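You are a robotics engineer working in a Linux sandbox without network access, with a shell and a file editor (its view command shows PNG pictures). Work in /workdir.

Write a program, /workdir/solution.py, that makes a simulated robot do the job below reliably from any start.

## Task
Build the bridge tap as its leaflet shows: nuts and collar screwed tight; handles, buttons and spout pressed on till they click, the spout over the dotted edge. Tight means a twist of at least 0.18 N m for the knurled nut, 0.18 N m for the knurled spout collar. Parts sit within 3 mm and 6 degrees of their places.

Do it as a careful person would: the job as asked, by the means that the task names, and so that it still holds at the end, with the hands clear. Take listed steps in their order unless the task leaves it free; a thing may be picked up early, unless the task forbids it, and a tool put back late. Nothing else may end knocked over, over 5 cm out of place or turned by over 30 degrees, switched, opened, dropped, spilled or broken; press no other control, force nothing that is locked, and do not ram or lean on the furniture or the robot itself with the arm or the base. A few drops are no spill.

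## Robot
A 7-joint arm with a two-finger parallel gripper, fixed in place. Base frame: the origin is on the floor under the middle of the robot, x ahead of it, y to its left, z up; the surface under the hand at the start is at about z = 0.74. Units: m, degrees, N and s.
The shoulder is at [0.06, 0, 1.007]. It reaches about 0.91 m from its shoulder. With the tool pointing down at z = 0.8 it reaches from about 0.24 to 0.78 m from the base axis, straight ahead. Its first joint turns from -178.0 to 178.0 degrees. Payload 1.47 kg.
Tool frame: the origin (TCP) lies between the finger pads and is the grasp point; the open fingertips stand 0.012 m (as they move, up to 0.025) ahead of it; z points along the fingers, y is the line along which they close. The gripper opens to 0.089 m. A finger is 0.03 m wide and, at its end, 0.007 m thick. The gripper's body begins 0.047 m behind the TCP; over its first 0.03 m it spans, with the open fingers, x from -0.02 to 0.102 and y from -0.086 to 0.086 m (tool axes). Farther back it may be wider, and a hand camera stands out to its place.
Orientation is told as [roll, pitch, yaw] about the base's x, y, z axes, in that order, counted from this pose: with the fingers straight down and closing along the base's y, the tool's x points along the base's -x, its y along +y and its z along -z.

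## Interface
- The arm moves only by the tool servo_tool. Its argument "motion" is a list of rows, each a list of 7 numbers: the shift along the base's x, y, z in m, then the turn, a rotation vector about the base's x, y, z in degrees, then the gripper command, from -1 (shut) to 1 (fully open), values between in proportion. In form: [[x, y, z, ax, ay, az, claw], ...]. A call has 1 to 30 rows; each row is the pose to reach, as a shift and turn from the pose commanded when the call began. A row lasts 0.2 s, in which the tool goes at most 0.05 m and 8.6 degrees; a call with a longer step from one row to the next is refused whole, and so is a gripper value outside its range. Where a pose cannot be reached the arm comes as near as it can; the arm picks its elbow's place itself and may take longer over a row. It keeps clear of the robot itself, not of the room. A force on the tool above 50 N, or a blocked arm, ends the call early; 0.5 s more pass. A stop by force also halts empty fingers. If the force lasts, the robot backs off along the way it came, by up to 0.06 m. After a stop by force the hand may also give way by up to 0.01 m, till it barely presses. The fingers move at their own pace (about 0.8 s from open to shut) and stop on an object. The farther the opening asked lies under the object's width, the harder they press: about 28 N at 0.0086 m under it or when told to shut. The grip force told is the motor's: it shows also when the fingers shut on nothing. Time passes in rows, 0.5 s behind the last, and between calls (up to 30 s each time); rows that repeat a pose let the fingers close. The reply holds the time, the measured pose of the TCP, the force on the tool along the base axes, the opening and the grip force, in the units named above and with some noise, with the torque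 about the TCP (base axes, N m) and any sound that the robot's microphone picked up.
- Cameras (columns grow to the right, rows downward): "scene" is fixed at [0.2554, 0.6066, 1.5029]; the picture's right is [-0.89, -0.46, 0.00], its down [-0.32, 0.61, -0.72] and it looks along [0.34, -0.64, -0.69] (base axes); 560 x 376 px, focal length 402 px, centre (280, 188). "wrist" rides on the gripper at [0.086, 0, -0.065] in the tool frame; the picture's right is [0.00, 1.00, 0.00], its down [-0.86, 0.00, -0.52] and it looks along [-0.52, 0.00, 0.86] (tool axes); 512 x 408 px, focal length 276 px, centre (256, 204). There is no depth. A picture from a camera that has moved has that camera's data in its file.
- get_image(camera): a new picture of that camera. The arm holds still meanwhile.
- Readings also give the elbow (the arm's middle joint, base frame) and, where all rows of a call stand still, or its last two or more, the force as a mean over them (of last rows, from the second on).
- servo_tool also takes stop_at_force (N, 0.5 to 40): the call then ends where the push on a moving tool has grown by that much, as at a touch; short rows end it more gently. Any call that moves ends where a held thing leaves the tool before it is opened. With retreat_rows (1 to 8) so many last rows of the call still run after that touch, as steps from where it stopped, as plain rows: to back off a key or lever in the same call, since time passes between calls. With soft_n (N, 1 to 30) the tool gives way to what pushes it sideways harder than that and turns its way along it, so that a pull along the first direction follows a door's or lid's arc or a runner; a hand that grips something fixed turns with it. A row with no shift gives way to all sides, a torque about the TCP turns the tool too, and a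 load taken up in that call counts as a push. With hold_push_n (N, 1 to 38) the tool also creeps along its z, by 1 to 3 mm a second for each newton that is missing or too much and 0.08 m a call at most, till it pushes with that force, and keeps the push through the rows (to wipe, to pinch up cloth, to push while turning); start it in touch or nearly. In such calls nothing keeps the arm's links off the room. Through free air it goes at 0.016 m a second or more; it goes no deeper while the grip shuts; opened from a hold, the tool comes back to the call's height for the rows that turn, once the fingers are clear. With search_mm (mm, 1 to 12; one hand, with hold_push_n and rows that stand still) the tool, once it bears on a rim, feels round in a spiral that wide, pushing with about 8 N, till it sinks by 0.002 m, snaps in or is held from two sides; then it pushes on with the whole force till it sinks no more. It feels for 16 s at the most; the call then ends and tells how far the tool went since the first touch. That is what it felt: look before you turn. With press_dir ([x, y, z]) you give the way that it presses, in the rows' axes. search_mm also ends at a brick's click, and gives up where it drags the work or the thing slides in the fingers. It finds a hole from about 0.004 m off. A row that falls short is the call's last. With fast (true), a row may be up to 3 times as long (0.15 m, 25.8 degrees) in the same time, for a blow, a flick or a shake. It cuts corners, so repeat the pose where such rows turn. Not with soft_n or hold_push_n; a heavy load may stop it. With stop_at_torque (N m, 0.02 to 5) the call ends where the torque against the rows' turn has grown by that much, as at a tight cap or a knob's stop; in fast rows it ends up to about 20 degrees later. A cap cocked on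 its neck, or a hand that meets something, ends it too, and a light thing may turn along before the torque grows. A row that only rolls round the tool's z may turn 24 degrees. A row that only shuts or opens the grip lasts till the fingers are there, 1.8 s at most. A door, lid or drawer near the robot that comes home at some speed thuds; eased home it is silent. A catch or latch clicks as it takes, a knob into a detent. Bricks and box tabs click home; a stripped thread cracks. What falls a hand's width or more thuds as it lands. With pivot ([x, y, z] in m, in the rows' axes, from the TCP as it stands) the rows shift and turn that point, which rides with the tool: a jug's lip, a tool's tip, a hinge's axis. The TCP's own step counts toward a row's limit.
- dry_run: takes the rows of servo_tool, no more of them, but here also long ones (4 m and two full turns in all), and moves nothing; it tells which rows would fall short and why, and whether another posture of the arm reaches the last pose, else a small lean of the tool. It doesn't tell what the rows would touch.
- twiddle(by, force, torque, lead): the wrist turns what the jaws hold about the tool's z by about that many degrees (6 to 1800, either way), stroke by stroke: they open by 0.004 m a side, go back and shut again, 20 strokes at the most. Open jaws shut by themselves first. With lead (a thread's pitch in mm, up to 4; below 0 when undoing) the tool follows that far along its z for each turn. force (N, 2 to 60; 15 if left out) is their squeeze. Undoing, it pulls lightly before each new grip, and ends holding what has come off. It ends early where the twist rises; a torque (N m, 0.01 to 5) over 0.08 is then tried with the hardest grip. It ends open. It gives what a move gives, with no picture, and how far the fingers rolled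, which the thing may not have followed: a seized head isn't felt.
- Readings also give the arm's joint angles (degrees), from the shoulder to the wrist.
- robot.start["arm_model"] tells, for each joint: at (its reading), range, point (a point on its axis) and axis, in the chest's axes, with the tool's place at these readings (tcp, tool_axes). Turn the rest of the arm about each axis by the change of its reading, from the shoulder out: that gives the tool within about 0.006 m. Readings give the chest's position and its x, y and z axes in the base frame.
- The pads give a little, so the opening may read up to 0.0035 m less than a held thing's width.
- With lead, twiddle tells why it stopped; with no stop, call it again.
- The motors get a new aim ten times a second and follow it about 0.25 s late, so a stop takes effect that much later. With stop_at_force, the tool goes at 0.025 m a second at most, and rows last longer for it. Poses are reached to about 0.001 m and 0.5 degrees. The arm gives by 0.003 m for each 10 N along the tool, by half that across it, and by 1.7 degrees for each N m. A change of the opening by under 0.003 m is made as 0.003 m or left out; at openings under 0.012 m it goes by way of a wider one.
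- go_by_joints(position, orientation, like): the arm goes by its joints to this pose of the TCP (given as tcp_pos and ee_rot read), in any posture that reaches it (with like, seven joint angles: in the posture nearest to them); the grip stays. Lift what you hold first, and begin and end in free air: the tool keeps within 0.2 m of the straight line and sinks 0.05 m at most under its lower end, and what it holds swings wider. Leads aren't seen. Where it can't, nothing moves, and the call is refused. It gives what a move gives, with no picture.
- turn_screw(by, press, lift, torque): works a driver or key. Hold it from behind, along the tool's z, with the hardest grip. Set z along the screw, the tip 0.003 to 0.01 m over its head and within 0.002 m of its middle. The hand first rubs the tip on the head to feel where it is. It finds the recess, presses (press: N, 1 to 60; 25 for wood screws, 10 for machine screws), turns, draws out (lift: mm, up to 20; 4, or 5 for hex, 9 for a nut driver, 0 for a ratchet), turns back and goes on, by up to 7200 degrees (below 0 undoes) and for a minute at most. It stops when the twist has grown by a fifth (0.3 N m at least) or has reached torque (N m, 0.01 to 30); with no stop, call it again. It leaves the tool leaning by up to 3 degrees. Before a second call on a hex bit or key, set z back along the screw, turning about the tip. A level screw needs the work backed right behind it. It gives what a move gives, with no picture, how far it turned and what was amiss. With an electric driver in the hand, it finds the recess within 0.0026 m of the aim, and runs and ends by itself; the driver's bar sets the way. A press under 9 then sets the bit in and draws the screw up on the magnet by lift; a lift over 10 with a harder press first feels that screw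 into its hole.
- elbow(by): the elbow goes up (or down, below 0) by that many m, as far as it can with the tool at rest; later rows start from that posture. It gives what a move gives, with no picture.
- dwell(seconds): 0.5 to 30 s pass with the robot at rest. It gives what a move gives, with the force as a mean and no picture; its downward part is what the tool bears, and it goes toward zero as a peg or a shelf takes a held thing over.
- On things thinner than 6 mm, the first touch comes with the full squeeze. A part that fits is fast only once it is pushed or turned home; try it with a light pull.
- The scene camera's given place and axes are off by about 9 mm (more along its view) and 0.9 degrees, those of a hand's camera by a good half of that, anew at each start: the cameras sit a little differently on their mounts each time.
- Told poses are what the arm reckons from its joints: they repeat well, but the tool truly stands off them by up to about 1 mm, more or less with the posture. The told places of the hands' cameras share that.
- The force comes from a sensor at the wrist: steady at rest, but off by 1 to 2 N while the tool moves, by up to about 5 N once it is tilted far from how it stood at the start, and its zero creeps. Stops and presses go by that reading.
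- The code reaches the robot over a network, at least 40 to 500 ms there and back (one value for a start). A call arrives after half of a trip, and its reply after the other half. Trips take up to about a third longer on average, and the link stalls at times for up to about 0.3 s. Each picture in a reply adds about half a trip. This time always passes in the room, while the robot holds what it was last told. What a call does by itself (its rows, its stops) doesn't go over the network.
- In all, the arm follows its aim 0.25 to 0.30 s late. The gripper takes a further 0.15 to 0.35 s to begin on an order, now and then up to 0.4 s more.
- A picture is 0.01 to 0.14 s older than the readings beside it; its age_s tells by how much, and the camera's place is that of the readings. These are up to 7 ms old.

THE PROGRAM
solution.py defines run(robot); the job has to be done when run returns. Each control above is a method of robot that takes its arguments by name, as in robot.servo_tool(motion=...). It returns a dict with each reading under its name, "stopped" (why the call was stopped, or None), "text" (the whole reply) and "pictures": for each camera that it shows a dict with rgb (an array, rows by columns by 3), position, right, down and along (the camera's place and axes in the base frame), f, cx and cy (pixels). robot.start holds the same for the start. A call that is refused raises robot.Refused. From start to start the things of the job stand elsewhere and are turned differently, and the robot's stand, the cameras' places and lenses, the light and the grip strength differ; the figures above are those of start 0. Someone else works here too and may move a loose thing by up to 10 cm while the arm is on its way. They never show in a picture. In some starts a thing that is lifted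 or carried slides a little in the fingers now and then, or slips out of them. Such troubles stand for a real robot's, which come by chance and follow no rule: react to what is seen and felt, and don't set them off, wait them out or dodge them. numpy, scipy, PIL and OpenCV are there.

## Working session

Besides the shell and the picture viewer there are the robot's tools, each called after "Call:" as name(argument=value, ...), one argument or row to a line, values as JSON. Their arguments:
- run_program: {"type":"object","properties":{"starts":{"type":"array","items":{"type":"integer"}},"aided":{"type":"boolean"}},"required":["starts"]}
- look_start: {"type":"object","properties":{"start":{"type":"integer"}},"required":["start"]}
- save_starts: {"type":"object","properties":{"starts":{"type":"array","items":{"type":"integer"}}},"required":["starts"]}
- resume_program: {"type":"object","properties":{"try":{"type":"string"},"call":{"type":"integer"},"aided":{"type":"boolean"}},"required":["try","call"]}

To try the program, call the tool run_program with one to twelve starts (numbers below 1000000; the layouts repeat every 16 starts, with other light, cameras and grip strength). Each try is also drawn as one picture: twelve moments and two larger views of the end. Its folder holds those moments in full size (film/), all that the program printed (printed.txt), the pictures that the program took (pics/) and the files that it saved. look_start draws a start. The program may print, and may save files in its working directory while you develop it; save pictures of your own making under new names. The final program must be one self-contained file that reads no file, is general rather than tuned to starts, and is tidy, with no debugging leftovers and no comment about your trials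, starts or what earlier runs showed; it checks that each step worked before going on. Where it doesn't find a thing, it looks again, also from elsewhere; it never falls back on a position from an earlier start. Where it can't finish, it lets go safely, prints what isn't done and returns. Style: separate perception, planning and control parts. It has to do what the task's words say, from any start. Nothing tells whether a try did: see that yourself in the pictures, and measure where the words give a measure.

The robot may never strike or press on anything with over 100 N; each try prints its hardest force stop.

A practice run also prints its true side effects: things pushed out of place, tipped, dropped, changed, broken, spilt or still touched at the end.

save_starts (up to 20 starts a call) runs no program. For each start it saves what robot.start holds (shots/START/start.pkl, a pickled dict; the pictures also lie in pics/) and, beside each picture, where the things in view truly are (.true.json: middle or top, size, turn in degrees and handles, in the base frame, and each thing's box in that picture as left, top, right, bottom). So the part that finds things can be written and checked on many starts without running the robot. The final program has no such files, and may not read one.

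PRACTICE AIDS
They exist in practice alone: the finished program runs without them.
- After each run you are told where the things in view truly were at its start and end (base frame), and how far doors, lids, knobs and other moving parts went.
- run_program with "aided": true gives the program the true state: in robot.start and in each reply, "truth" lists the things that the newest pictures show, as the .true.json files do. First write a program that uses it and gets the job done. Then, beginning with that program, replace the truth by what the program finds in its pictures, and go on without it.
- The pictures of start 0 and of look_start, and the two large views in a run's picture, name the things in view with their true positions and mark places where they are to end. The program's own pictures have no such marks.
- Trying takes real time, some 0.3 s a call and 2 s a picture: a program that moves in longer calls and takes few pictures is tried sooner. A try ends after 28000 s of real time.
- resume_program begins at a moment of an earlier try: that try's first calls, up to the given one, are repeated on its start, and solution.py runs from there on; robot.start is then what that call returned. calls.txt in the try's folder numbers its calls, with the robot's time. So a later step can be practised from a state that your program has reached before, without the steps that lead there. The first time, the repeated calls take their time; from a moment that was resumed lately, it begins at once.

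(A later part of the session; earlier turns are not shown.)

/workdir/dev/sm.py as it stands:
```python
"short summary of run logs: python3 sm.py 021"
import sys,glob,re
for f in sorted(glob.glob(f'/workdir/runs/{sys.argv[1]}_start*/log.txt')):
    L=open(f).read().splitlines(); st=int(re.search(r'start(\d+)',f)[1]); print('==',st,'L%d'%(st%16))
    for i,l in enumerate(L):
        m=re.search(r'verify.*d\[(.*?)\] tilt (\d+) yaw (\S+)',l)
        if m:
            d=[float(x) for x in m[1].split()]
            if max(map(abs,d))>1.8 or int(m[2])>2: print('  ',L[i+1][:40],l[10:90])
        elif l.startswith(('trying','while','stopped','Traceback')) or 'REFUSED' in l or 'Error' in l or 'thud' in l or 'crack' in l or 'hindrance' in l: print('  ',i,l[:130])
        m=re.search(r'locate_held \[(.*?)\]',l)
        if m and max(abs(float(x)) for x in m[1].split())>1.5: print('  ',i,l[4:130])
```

```bash
cd /workdir; python3 dev/sm.py 021; for s in 68 71; do echo "-- $s"; ls runs/021_start$s; tail -3 runs/021_start$s/log.txt | cut -c1-200; tail -3 runs/021_start$s/printed.txt; tail -2 runs/021_start$s/calls.txt | cut -c1-200; done; free -m
```

```text
== 64 L0
   50 stopped, as no blue cartridge is to be found; not done: blue cartridge (blue side), knurled nut (red side), knurled nut (blue side
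== 65 L1
   132 trying again, as the cross handle is not in the fingers as it should be
   151 trying again, as there is no clear way for the arm
   158 locate_held [-0.7 -0.  -1.7  0.  -3.8  0. ] ref [-0.8  0.7]  TRUE  d[-0.1  0.6 -1.9] tilt 0 yaw -55.0
   199 #984 2047s hindrance(<spout collar [725.8 224.6 762.3] tilt 0 llar:160 roud:59>) -> <valve shroud [742.6 217.2 775. ] tilt 28 roud
   202 trying again, as a part that is in the way can't be moved
   207 #1005 2106s hindrance(<spout collar [725.6 224.5 762.3] tilt 0 llar:192 roud:91>) -> <spout collar [725.8 224.6 762.3] tilt 0 llar
   210 trying again, as a part that is in the way can't be moved
   215 #1025 2178s hindrance(<spout collar [725.6 224.5 762.3] tilt 0 llar:194 roud:89>) -> <spout collar [725.7 224.4 762.3] tilt 0 llar
   218 trying again, as a part that is in the way can't be moved
   223 #1045 2253s hindrance(<spout collar [725.6 224.4 762.4] tilt 0 llar:200 roud:89>) -> <spout collar [725.6 224.5 762.3] tilt 0 llar
   226 trying again, as a part that is in the way can't be moved
   231 #1065 2329s hindrance(<spout collar [725.4 224.5 762.3] tilt 0 llar:183 roud:95>) -> <spout collar [725.6 224.4 762.4] tilt 0 llar
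   234 trying again, as a part that is in the way can't be moved
   239 #1085 2415s hindrance(<spout collar [725.5 224.4 762.3] tilt 0 llar:189 roud:80>) -> <spout collar [725.5 224.5 762.4] tilt 0 llar
   242 trying again, as a part that is in the way can't be moved
   243 stopped, as too many tries went wrong; not done: spout collar (middle), spout (middle)
== 67 L3
   mounted: valve seat (blue side)   TRUE  d[-0.3 -0.2 24.1] tilt 23 yaw 128.0
   64 trying again, as the red cartridge won't go on
   66 while getting clear, the arm was stopped on its way: the held thing left the tool; the commanded pose is now the measured one
   67 while getting clear, the red cartridge is not in the fingers as it should be
   68    REFUSED go_by_joints it found no way there; nothing moved
   263    REFUSED go_by_joints it found no way there; nothing moved
   264    REFUSED go_by_joints it found no way there; nothing moved
   265    REFUSED go_by_joints it found no way there; nothing moved
   308 trying again, as the spout is no longer where it was
   312 trying again, as the spout is no longer where it was
   316 trying again, as the spout is no longer where it was
   320 trying again, as the spout is no longer where it was
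   324 trying again, as the spout is no longer where it was
   328 trying again, as the spout is no longer where it was
   329 stopped, as too many tries went wrong; not done: spout (middle)
== 68 L4
== 69 L5
   15 #108 176s hindrance(<valve seat [ 556.3 -208.1  757. ] tilt 0 seat:106 roud:82>) -> <valve shroud [ 563.6 -187.2  775.5] tilt 30 r
   17 trying again, as a part that is in the way can't be moved
   59 trying again, as a straight move fell short: stopped in row 4: the arm was blocked; the commanded pose is now the measured one
   67 #379 606s hindrance(<blue cartridge [ 953.  -593.9  762.1] tilt 133 idge:62 tton:27>) !! the blue cartridge is out of reach | tcp 
   68 stopped, as the blue cartridge is out of reach; not done: blue cartridge (blue side), knurled nut (red side), knurled nut (blue si
== 71 L7
   91 trying again, as there is no clear way for the arm
   107 trying again, as the valve shroud is no longer where it was
== 72 L8
   100 #535 993s hindrance(<valve shroud [ 783.1 -276.7  759.3] tilt 20 roud:108 llar:51>) -> <spout [ 727.6 -263.7  862.4] tilt 0 > 
   215    REFUSED go_by_joints it found no way there; nothing moved
   216    REFUSED go_by_joints it found no way there; nothing moved
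== 73 L9
   66 trying again, as a straight move fell short: stopped in row 6: the held thing left the tool; the commanded pose is now the measure
   67 while getting clear, the knurled nut is not in the fingers as it should be
   92 trying again, as a straight move fell short: stopped in row 8: the held thing left the tool; the commanded pose is now the measure
   93 while getting clear, the valve shroud is not in the fingers as it should be
   168 locate_held [ -7.9   0.    4.1   0.  -25.4  -0. ] ref [-0.3 -0. ]  TRUE  d[3.5 0.7 4.9] tilt 0 yaw 96.0
   170 trying again, as the blue button has slipped in the fingers
   mounted: spout bush (middle)   TRUE  d[ 0.8 -0.5 -0.3] tilt 180 yaw 60.0
   221 trying again, as the spout is no longer where it was
   225 trying again, as the spout is no longer where it was
   229 trying again, as the spout is no longer where it was
   233 trying again, as the spout is no longer where it was
   237 trying again, as the spout is no longer where it was
   241 trying again, as the spout is no longer where it was
   242 stopped, as too many tries went wrong; not done: spout (middle)
== 75 L11
   mounted: valve seat (red side)   TRUE  d[-0.2  0.3 -0.3] tilt 180 yaw -176.0
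   95 trying again, as the valve shroud is not in the fingers as it should be
   100 trying again, as the valve shroud is no longer where it was
   184 trying again, as the spout bush is not in the fingers as it should be
== 76 L12
   100 #520 1225s hindrance(<valve shroud [ 809.2 -305.9  754.3] tilt 0 roud:158 llar:99>) -> <spout [ 727.9 -314.3  863.3] tilt 0 > 
   104 trying again, as the spout is no longer where it was
   109 #564 1328s hindrance(<valve shroud [ 809.2 -306.   754.3] tilt 0 roud:154 llar:83>) -> <spout [ 727.9 -314.3  863.2] tilt 0 > 
   217 trying again, as the blue button won't go on
   256 trying again, as the blue button won't go on
   305 locate_held [-0.7 -0.   1.6 -0.  -0.9 -0. ] ref [ 0.4 -0.3]  TRUE  d[-0.2  0.8  0.6] tilt 0 yaw -89.0
   mounted: spout (middle)   TRUE  d[-1.2 -1.9 -0.4] tilt 0 yaw -89.0
== 77 L13
   14 trying again, as there is no clear way for the arm
   103 trying again, as the valve shroud is no longer where it was
   215    REFUSED go_by_joints it found no way there; nothing moved
== 79 L15
   25 #158 254s hindrance(<red cartridge [ 789.5 -193.7  765.9] tilt 0 idge:139 idge:51>) -> <spout [ 728.2 -213.1  861.5] tilt 0 > 
   187 locate_held [ 1.7  0.  -0.7  0.   8.4 -0. ] ref [-0.5 -0.8]  TRUE  d[-0.5 -0.1  0.7] tilt 0 yaw 29.0
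   238 stopped, as no spout collar is to be found; not done: spout collar (middle), spout (middle)
-- 68
calls.txt
film
film.png
log.txt
pics
printed.txt
solution.py
54 67.2 s servo_tool
55 67.3 s get_image
-- 71
calls.txt
film
film.png
log.txt
pics
printed.txt
solution.py
#1237 2132s inspect(<valve shroud [ 556.1 -568.1  760.2] tilt 97 roud:81 llar:47>) ->  
#1250 2154s inspect(<valve shroud [ 419.4 -708.8  762.5] tilt 104 roud:87 llar:58>) ->  
#1265 2183s inspect(<blue cartridge [  216.5 -1018.    761.6] tilt 61 idge:71 tton:51>) -> <blue cartridge [  222.  -1001.3   751.3] tilt 106 idge:49 tton:30>  cpu7
1281 2204.5 s get_image
1282 2209.8 s go_by_joints
               total        used        free      shared  buff/cache   available
Mem:            3984         274        3794          13          81        3710
Swap:              0           0           0
```

```bash
cd /workdir; ls -l --time-style=+%H:%M runs/021_start*/log.txt runs/021_start*/data.pkl | awk '{print $5,$6,$7}' | tr '\n' ' '; echo; df -h /workdir | tail -1; du -sh runs; dmesg 2>/dev/null | tail -3; cat /sys/fs/cgroup/memory.events /sys/fs/cgroup/memory.max 2>/dev/null; sed -n '/mounted: red cart/,$p' runs/021_start64/log.txt | cut -c1-190;  sed -n '8,30p' runs/021_start67/log.txt | cut -c1-170
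```

```text
46614645 04:06 runs/021_start64/data.pkl 4835 04:06 runs/021_start64/log.txt 117794060 04:50 runs/021_start65/data.pkl 23030 04:50 runs/021_start65/log.txt 140472233 05:06 runs/021_start67/data.pkl 30700 05:06 runs/021_start67/log.txt 0 03:49 runs/021_start68/log.txt 39056422 04:06 runs/021_start69/data.pkl 6976 04:06 runs/021_start69/log.txt 21941 04:37 runs/021_start71/log.txt 103938680 04:40 runs/021_start72/data.pkl 20049 04:40 runs/021_start72/log.txt 119685105 04:45 runs/021_start73/data.pkl 21937 04:45 runs/021_start73/log.txt 115905968 04:47 runs/021_start75/data.pkl 20978 04:47 runs/021_start75/log.txt 116536360 05:15 runs/021_start76/data.pkl 28555 05:15 runs/021_start76/log.txt 103304609 04:41 runs/021_start77/data.pkl 19959 04:41 runs/021_start77/log.txt 146146518 04:41 runs/021_start79/data.pkl 22255 04:41 runs/021_start79/log.txt 
/dev/vda        252G  4.6G   77G   6% /
3.2G	runs
mounted: red cartridge (red side)
#295 537s inspect(<blue cartridge [593.8 343.7 763.1] tilt 148 idge:80 tton:73>) -> <blue button [588.5 339.3 751.9] tilt 30 tton:47 idge:22> 
#329 589s sweep(1) ->  
#362 641s sweep(1.6000) ->  
stopped, as no blue cartridge is to be found; not done: blue cartridge (blue side), knurled nut (red side), knurled nut (blue side), valve shroud (red side), valve shroud (blue side), cross 
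#80 110s hover_over(valve seat (red side)) -> [640.4  39.8 863.6] t180 y45 
#88 128s feel_down(0.0084, 0.0015) -> True tcp [640.5  39.5 890.5] w23.3 F[-0. -0. -0.]
    verify  TRUE  d[-0.4  0.2  0.2] tilt 0 yaw 121.0
mounted: valve seat (red side)
#112 170s inspect(<valve seat [ 687.8 -345.1  758.2] tilt 6 seat:127 llar:68>) -> <valve seat [ 687.4 -345.   756.8] tilt 0 seat:119 roud:32> 
#112 170s upright(<valve seat [ 687.4 -345.   756.8] tilt 0 seat:119 roud:32>, 0.0045, ) ->  
#112 170s restanding(<valve seat [ 687.4 -345.   756.8] tilt 0 seat:119 roud:32>) -> (<g w24/38 lean 23>, [460.  339.1 739.8] t0 y-3) 
    confirm <valve seat [ 687.5 -345.1  756.9] tilt 0 seat:119 roud:32> TRUE valve seat d[-0.5  0.1  0.1] tilt 0 yaw -177.0
#128 206s grip(valve seat, <g w24/38 lean 23>) ->  tcp [ 688.1 -344.6  784. ] w23.5 F[ 0. -0. -0.]
#137 226s feel_down(0.0085) -> False tcp [460.3 337.9 772.1] w23.5 F[-0. -0.  2.]
#139 230s put_down([460.  339.1 739.8] t0 y-3) ->  tcp [447.  351.8 817.7] w38.4 F[ 0.  0. -0.]
#149 245s inspect(<valve seat [459.6 338.6 745.4] tilt 0 seat:inf>) -> <valve seat [460.3 338.3 744.8] tilt 0 seat:109 llar:18> 
#149 245s upright(<valve seat [460.3 338.3 744.8] tilt 0 seat:109 llar:18>, 0.0045, ) -> <g w24/38 lean 0> 
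    confirm <valve seat [460.3 338.3 744.8] tilt 0 seat:109 llar:18> TRUE valve seat d[-0.3 -0.3  0.2] tilt 0 yaw -179.0
#160 266s grip(valve seat, <g w24/38 lean 0>) ->  tcp [460.4 338.4 769.5] w23.3 F[ 0. -0. -0.]
    locate_held [-0.  -0.  -0.5  0.   0.   0. ] ref [0.2 1. ]  TRUE  d[-0.1  0.8 -0.7] tilt 0 yaw 129.0
    locate_body [0.  0.4 0.  0.  0.  0. ]
#167 275s hover_over(valve seat (blue side)) -> [ 640.3 -139.8  862.8] t180 y-90 
#175 291s feel_down(0.0083, 0.0015) -> True tcp [ 640.5 -140.1  891.7] w23.3 F[-0. -0.  0.]
    verify  TRUE  d[-0.3 -0.2 24.1] tilt 23 yaw 128.0
mounted: valve seat (blue side)
#197 324s inspect(<red cartridge [735.1 -84.1 779.6] tilt 2 idge:118 tton:45>) -> <red cartridge [735.  -84.  778.7] tilt 0 idge:145 idge:62> 
#197 324s upright(<red cartridge [735.  -84.  778.7] tilt 0 idge:145 idge:62>, 0.0320, ) -> <g w8/22 lean 0> 
```

```bash
cd /workdir; sed -n '31,75p' runs/021_start67/log.txt | grep -v "locate_body\|upright" | cut -c1-150 | awk 'NR<8 || NR>30'; echo; sed -n '1,14p' runs/021_start75/log.txt | cut -c1-170; echo; sed -n '/mounted: blue button/,/mounted: spout bush/p' runs/021_start73/log.txt | cut -c1-170; grep -h -B3 "mounted: valve seat" runs/021*/log.txt | grep "feel_down" | cut -c1-100
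```

```text
    confirm <red cartridge [735.1 -84.1 778.7] tilt 0 idge:145 idge:62> TRUE red tap cartridge d[-0.1  0.1  0.3] tilt 0 yaw 119.0
#210 348s grip(red cartridge, <g w8/22 lean 0>) ->  tcp [735.5 -83.3 808.8] w7.9 F[ 0. -0.  0.]
    locate_held [ 0.9  0.  -1.2  0.   1.4 -0. ] ref [ 0.2 -2.1]  TRUE  d[-1.  -0.9 -0.8] tilt 0 yaw 136.0
#215 357s hover_over(red cartridge (red side)) -> [640.9  39.8 899.5] t179 y30 
#223 374s feel_down(0.0258, 0.0015) -> True tcp [641.4  40.5 918.3] w7.9 F[1. 0. 0.]
#228 383s feel_down(0.0260, 0.0015) -> True tcp [641.7  40.4 918. ] w7.9 F[ 0. -0.  0.]
#233 392s feel_down(0.0260, 0.0015) -> True tcp [641.2  40.8 918.3] w7.9 F[1. 0. 0.]
#351 594s feel_down(0.0258, 0.0015) -> True tcp [640.6  38.8 919.8] w7.9 F[0. 2. 0.]
#356 602s feel_down(0.0261, 0.0015) -> True tcp [642.   37.3 920.5] w7.9 F[-0.  0.  0.]
#361 610s feel_down(0.0267, 0.0015) -> True tcp [642.1  39.  919.4] w7.9 F[-1.  1. -0.]
trying again, as the red cartridge won't go on
   #366 go_by_joints the held thing left the tool; the commanded pose is now the measured one [] 
while getting clear, the arm was stopped on its way: the held thing left the tool; the commanded pose is now the measured one
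while getting clear, the red cartridge is not in the fingers as it should be
   REFUSED go_by_joints it found no way there; nothing moved
#381 638s search_below(<red cartridge [ 471.7 -301.5  817.4] tilt 0 >) ->  
#390 652s inspect(<red cartridge [ 478.7 -260.6  751.8] tilt 95 idge:135 tton:59>) -> <red cartridge [ 478.9 -259.5  751.4] tilt 87 idge:162 tton:43> 
#390 652s restanding(<red cartridge [ 478.9 -259.5  751.4] tilt 87 idge:162 tton:43>) -> (<g w8/22 lean 75>, [460.  339.1 739.5] t0 y-34) 
    confirm <red cartridge [ 478.9 -259.5  751.5] tilt 88 idge:162 tton:43> TRUE red tap cartridge d[-0.9 -0.5  0.5] tilt 90 yaw -16.0
#403 678s grip(red cartridge, <g w8/22 lean 75>) ->  tcp [ 486.7 -231.8  770.1] w7.9 F[-0.  0. -0.]
#413 696s feel_down(0.0085) -> True tcp [455.9 323.4 797.4] w7.9 F[ 0. -0. -0.]

#52 75s survey() ->   cpu32
#64 124s inspect(<valve seat [545.2  86.6 745.5] tilt 8 seat:104 tton:42>) -> <valve seat [545.4  86.6 745.2] tilt 0 seat:103 tton:28> 
#64 124s upright(<valve seat [545.4  86.6 745.2] tilt 0 seat:103 tton:28>, 0.0045, ) -> <g w24/38 lean 0> 
    confirm <valve seat [545.4  86.6 745.2] tilt 0 seat:103 tton:28> TRUE valve seat d[-0.4  0.4 -0.2] tilt 180 yaw -157.0
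#77 149s grip(valve seat, <g w24/38 lean 0>) ->  tcp [544.8  86.1 768.8] w22.4 F[-0.  0.  0.]
    locate_held [-0.   0.  -0.4  0.   0.   0. ] ref [0.7 0.8]  TRUE  d[0.4 0.2 0.4] tilt 180 yaw -168.0
    locate_body [-0.1 -0.1 -0.   0.   0.  -0.1]
#84 158s hover_over(valve seat (red side)) -> [690.2 -10.3 863.4] t180 y-15 
#92 174s feel_down(0.0091, 0.0015) -> False tcp [690.4 -10.2 889.6] w22.0 F[-1.  0.  1.]
    verify  TRUE  d[-0.2  0.3 -0.3] tilt 180 yaw -176.0
mounted: valve seat (red side)
#114 208s inspect(<valve seat [ 638.4 -256.8  758.7] tilt 12 seat:103 roud:60>) -> <valve seat [ 639.3 -256.2  757.3] tilt 0 seat:113 roud:26>  cpu4
#114 208s upright(<valve seat [ 639.3 -256.2  757.3] tilt 0 seat:113 roud:26>, 0.0045, ) -> <g w24/38 lean 0> 
    confirm <valve seat [ 639.3 -256.2  757.3] tilt 0 seat:113 roud:26> TRUE valve seat d[-0.3  0.2 -0.3] tilt 0 yaw 175.0

mounted: blue button (blue side)
#937 1866s inspect(<spout bush [798.3 121.5 746. ] tilt 6 bush:56 roud:32>) -> <spout bush [797.8 121.5 746.2] tilt 0 bush:95 roud:17>  cpu5
#937 1866s upright(<spout bush [797.8 121.5 746.2] tilt 0 bush:95 roud:17>, 0.0065, ) ->  
#937 1866s restanding(<spout bush [797.8 121.5 746.2] tilt 0 bush:95 roud:17>) -> (<g w22/36 lean 8>, [471.2 309.5 740.7] t0 y-127) 
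    confirm <spout bush [797.8 121.5 746.1] tilt 0 bush:95 roud:17> TRUE spout bush d[-0.8 -0.5 -0.1] tilt 180 yaw -130.0
#950 1894s grip(spout bush, <g w22/36 lean 8>) ->  tcp [791.1 125.2 768.9] w21.1 F[0. 0. 0.]
#957 1909s feel_down(0.0082) -> False tcp [477.5 312.6 769.1] w21.1 F[0. 0. 1.]
#959 1914s put_down([471.2 309.5 740.7] t0 y-127) ->  tcp [482.5 316.  818. ] w35.5 F[ 0.  0. -0.]
#970 1931s inspect(<spout bush [471.1 309.  746.8] tilt 0 bush:inf>) -> <spout bush [471.3 309.5 746.1] tilt 0 bush:102 tton:4> 
#970 1931s upright(<spout bush [471.3 309.5 746.1] tilt 0 bush:102 tton:4>, 0.0065, ) -> <g w22/36 lean 0> 
    confirm <spout bush [471.2 309.5 746.1] tilt 0 bush:102 tton:4> TRUE spout bush d[-0.2 -0.5 -0.1] tilt 180 yaw 105.0
#983 1954s grip(spout bush, <g w22/36 lean 0>) ->  tcp [471.3 309.5 771.4] w21.1 F[0. 0. 0.]
    locate_held [0.  0.  0.4 0.  0.  0. ] ref [-0.5  0.3]  TRUE  d[-0.6 -0.3  0.4] tilt 180 yaw 60.0
    locate_body [-0.2  0.2  0.   0.   0.  -0. ]
#989 1964s hover_over(spout bush (middle)) -> [640.2   0.5 903.2] t180 y75 
#996 1979s feel_down(0.0088, 0.0015) -> True tcp [640.7   0.4 904.8] w21.1 F[0. 1. 1.]
#1004 1994s press(30, 0.9002) ->  tcp [640.7   0.1 901. ] w21.1 F[1. 0. 1.]
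#1011 2010s feel_down(0.0270) -> True tcp [640.8  -0.2 907.4] w0.0 F[0. 0. 1.]
#1019 2026s press(40, 0.9043) ->  tcp [640.8  -0.3 907.4] w0.0 F[-0.  0.  1.]
#1020 2028s press_on_top(spout bush (middle)) -> 0.0001 
    verify  TRUE  d[ 0.8 -0.5 -0.3] tilt 180 yaw 60.0
mounted: spout bush (middle)
#84 133s feel_down(0.0086, 0.0015) -> True tcp [640.4  39.1 889.2] w23.5 F[0. 0. 1.]
#129 223s feel_down(0.0084, 0.0015) -> True tcp [ 640.3 -140.6  891.3] w23.1 F[-0.  0.  0.]
#88 148s feel_down(0.0088, 0.0015) -> False tcp [640.2  39.9 889.3] w23.1 F[0. 0. 0.]
#132 243s feel_down(0.0084, 0.0015) -> False tcp [ 640.3 -140.2  889.4] w22.0 F[-0.  0.  1.]
#88 128s feel_down(0.0084, 0.0015) -> True tcp [640.5  39.5 890.5] w23.3 F[-0. -0. -0.]
#175 291s feel_down(0.0083, 0.0015) -> True tcp [ 640.5 -140.1  891.7] w23.3 F[-0. -0.  0.]
#84 143s feel_down(0.0082, 0.0015) -> False tcp [ 639.9 -160.2  889.7] w22.4 F[0. 0. 0.]
#162 272s feel_down(0.0084, 0.0015) -> False tcp [ 640.6 -340.   889. ] w23.6 F[ 0. -0.  0.]
#82 131s feel_down(0.0085, 0.0015) -> False tcp [ 481.  -424.1  889.1] w21.6 F[-0. -0. -0.]
#133 216s feel_down(0.0084, 0.0015) -> False tcp [ 353.2 -551.2  889.1] w22.8 F[-0.  0. -0.]
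#89 141s feel_down(0.0086, 0.0015) -> True tcp [640.7  89.  891.1] w23.1 F[-1.  0.  0.]
#171 271s feel_down(0.0083, 0.0015) -> False tcp [639.9 -90.5 889.1] w23.1 F[-0. -0.  0.]
#86 165s feel_down(0.0089, 0.0015) -> False tcp [640.   89.8 889.1] w23.2 F[-0.  0. -0.]
#135 246s feel_down(0.0090, 0.0015) -> True tcp [640.9 -89.7 892.3] w23.6 F[-0.  0.  0.]
#92 174s feel_down(0.0091, 0.0015) -> False tcp [690.4 -10.2 889.6] w22.0 F[-1.  0.  1.]
#142 259s feel_down(0.0086, 0.0015) -> True tcp [ 690.6 -190.3  890.9] w23.6 F[-0.  0.  0.]
#89 152s feel_down(0.0078, 0.0015) -> False tcp [640.5  39.9 889.9] w22.0 F[ 0. -0.  0.]
#172 335s feel_down(0.0082, 0.0015) -> False tcp [ 640.3 -140.4  889.7] w23.2 F[-0.  0.  1.]
#86 134s feel_down(0.0084, 0.0015) -> True tcp [639.8 -60.3 891.3] w23.5 F[-0. -0. -0.]
#187 295s feel_down(0.0086, 0.0015) -> False tcp [ 639.4 -240.3  888.7] w22.9 F[-0. -0.  1.]
#84 138s feel_down(0.0093, 0.0015) -> True tcp [640.3 140.2 889.6] w23.5 F[-0. -0.  0.] cpu6
#130 212s feel_down(0.0080, 0.0015) -> False tcp [640.7 -39.5 889. ] w23.5 F[-0. -1.  1.]
```

```bash
cd /workdir; ls -la . src dev | head -90; wc src/*.py
```

```text
.:
total 48
drwxr-xr-x  9 agent agent 4096 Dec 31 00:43 .
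drwxr-xr-x 22 root  root  4096 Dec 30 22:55 ..
drwxr-xr-x  3 agent agent 4096 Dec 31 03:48 dev
-rw-r--r--  1 agent agent  729 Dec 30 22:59 mont.py
drwxr-xr-x  2 agent agent 4096 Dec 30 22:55 pics
drwxr-xr-x 51 agent agent 4096 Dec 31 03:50 runs
drwxr-xr-x 23 agent agent 4096 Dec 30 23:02 shots
-rw-r--r--  1 agent agent   87 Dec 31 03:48 solution.py
drwxr-xr-x  2 agent agent 4096 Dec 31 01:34 src
drwxr-xr-x  3 agent agent 4096 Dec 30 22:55 start0
drwxr-xr-x  2 agent agent 4096 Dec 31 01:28 v

dev:
total 140
drwxr-xr-x 3 agent agent 4096 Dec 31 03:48 .
drwxr-xr-x 9 agent agent 4096 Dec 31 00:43 ..
drwxr-xr-x 2 agent agent 4096 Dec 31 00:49 __pycache__
-rw-r--r-- 1 agent agent 2242 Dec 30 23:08 ba.py
-rw-r--r-- 1 agent agent 1992 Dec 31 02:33 base.py
-rw-r--r-- 1 agent agent 4123 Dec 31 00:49 collect.py
-rw-r--r-- 1 agent agent 1043 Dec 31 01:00 data.py
-rw-r--r-- 1 agent agent 2473 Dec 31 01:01 dims.py
-rw-r--r-- 1 agent agent 1801 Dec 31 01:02 dims2.py
-rw-r--r-- 1 agent agent  408 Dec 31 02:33 ed.py
-rw-r--r-- 1 agent agent 1918 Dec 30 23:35 exp.py
-rw-r--r-- 1 agent agent  910 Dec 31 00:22 handov.py
-rw-r--r-- 1 agent agent 5906 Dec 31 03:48 harness.py
-rw-r--r-- 1 agent agent 1132 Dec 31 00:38 lay.py
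-rw-r--r-- 1 agent agent 1638 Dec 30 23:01 lib0.py
-rw-r--r-- 1 agent agent 6332 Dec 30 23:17 lib1.py
-rw-r--r-- 1 agent agent  828 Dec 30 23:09 rect.py
lrwxrwxrwx 1 agent agent    7 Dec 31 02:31 runs -> ../runs
-rw-r--r-- 1 agent agent  794 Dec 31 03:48 sm.py
-rw-r--r-- 1 agent agent  897 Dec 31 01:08 t_arm.py
-rw-r--r-- 1 agent agent  801 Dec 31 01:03 t_cal.py
-rw-r--r-- 1 agent agent 1748 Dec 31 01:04 t_col.py
-rw-r--r-- 1 agent agent  829 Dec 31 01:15 t_fix.py
-rw-r--r-- 1 agent agent  585 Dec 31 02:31 t_held.py
-rw-r--r-- 1 agent agent 1247 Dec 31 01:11 t_leaf.py
-rw-r--r-- 1 agent agent 1159 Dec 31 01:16 t_map.py
-rw-r--r-- 1 agent agent  874 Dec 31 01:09 t_one.py
-rw-r--r-- 1 agent agent 3105 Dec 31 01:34 t_plan.py
-rw-r--r-- 1 agent agent 1386 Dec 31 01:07 t_prof.py
-rw-r--r-- 1 agent agent 1396 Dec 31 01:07 t_rec.py
-rw-r--r-- 1 agent agent  530 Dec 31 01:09 t_stat.py
-rw-r--r-- 1 agent agent  225 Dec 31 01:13 t_v.py
-rw-r--r-- 1 agent agent 1072 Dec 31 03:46 t_x.py

src:
total 144
drwxr-xr-x 2 agent agent  4096 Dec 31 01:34 .
drwxr-xr-x 9 agent agent  4096 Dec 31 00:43 ..
-rw-r--r-- 1 agent agent  1111 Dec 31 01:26 00_head.py
-rw-r--r-- 1 agent agent  5948 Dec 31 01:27 10_geometry.py
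-rw-r--r-- 1 agent agent  6679 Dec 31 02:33 20_shapes.py
-rw-r--r-- 1 agent agent  6919 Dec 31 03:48 22_kit.py
-rw-r--r-- 1 agent agent  2307 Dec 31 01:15 25_hand.py
-rw-r--r-- 1 agent agent  9750 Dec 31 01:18 30_view.py
-rw-r--r-- 1 agent agent  4244 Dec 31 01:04 34_body.py
-rw-r--r-- 1 agent agent  7209 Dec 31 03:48 36_search.py
-rw-r--r-- 1 agent agent  8789 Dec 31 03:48 38_scene.py
-rw-r--r-- 1 agent agent  4967 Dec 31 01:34 50_kinematics.py
-rw-r--r-- 1 agent agent  5802 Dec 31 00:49 55_paths.py
-rw-r--r-- 1 agent agent 12114 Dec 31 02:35 58_grasps.py
-rw-r--r-- 1 agent agent  9034 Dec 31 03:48 70_control.py
-rw-r--r-- 1 agent agent  8825 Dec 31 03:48 80_observer.py
-rw-r--r-- 1 agent agent 10377 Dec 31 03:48 90_job.py
    35    156   1111 src/00_head.py
   171    698   5948 src/10_geometry.py
   132    767   6679 src/20_shapes.py
   132    924   6919 src/22_kit.py
    51    323   2307 src/25_hand.py
   197   1210   9750 src/30_view.py
    85    515   4244 src/34_body.py
   133    927   7209 src/36_search.py
   166   1023   8789 src/38_scene.py
    93    591   4967 src/50_kinematics.py
   111    648   5802 src/55_paths.py
   201   1421  12114 src/58_grasps.py
   202    896   9034 src/70_control.py
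   165    932   8825 src/80_observer.py
   241   1045  10377 src/90_job.py
  2115  12076 104075 total
```

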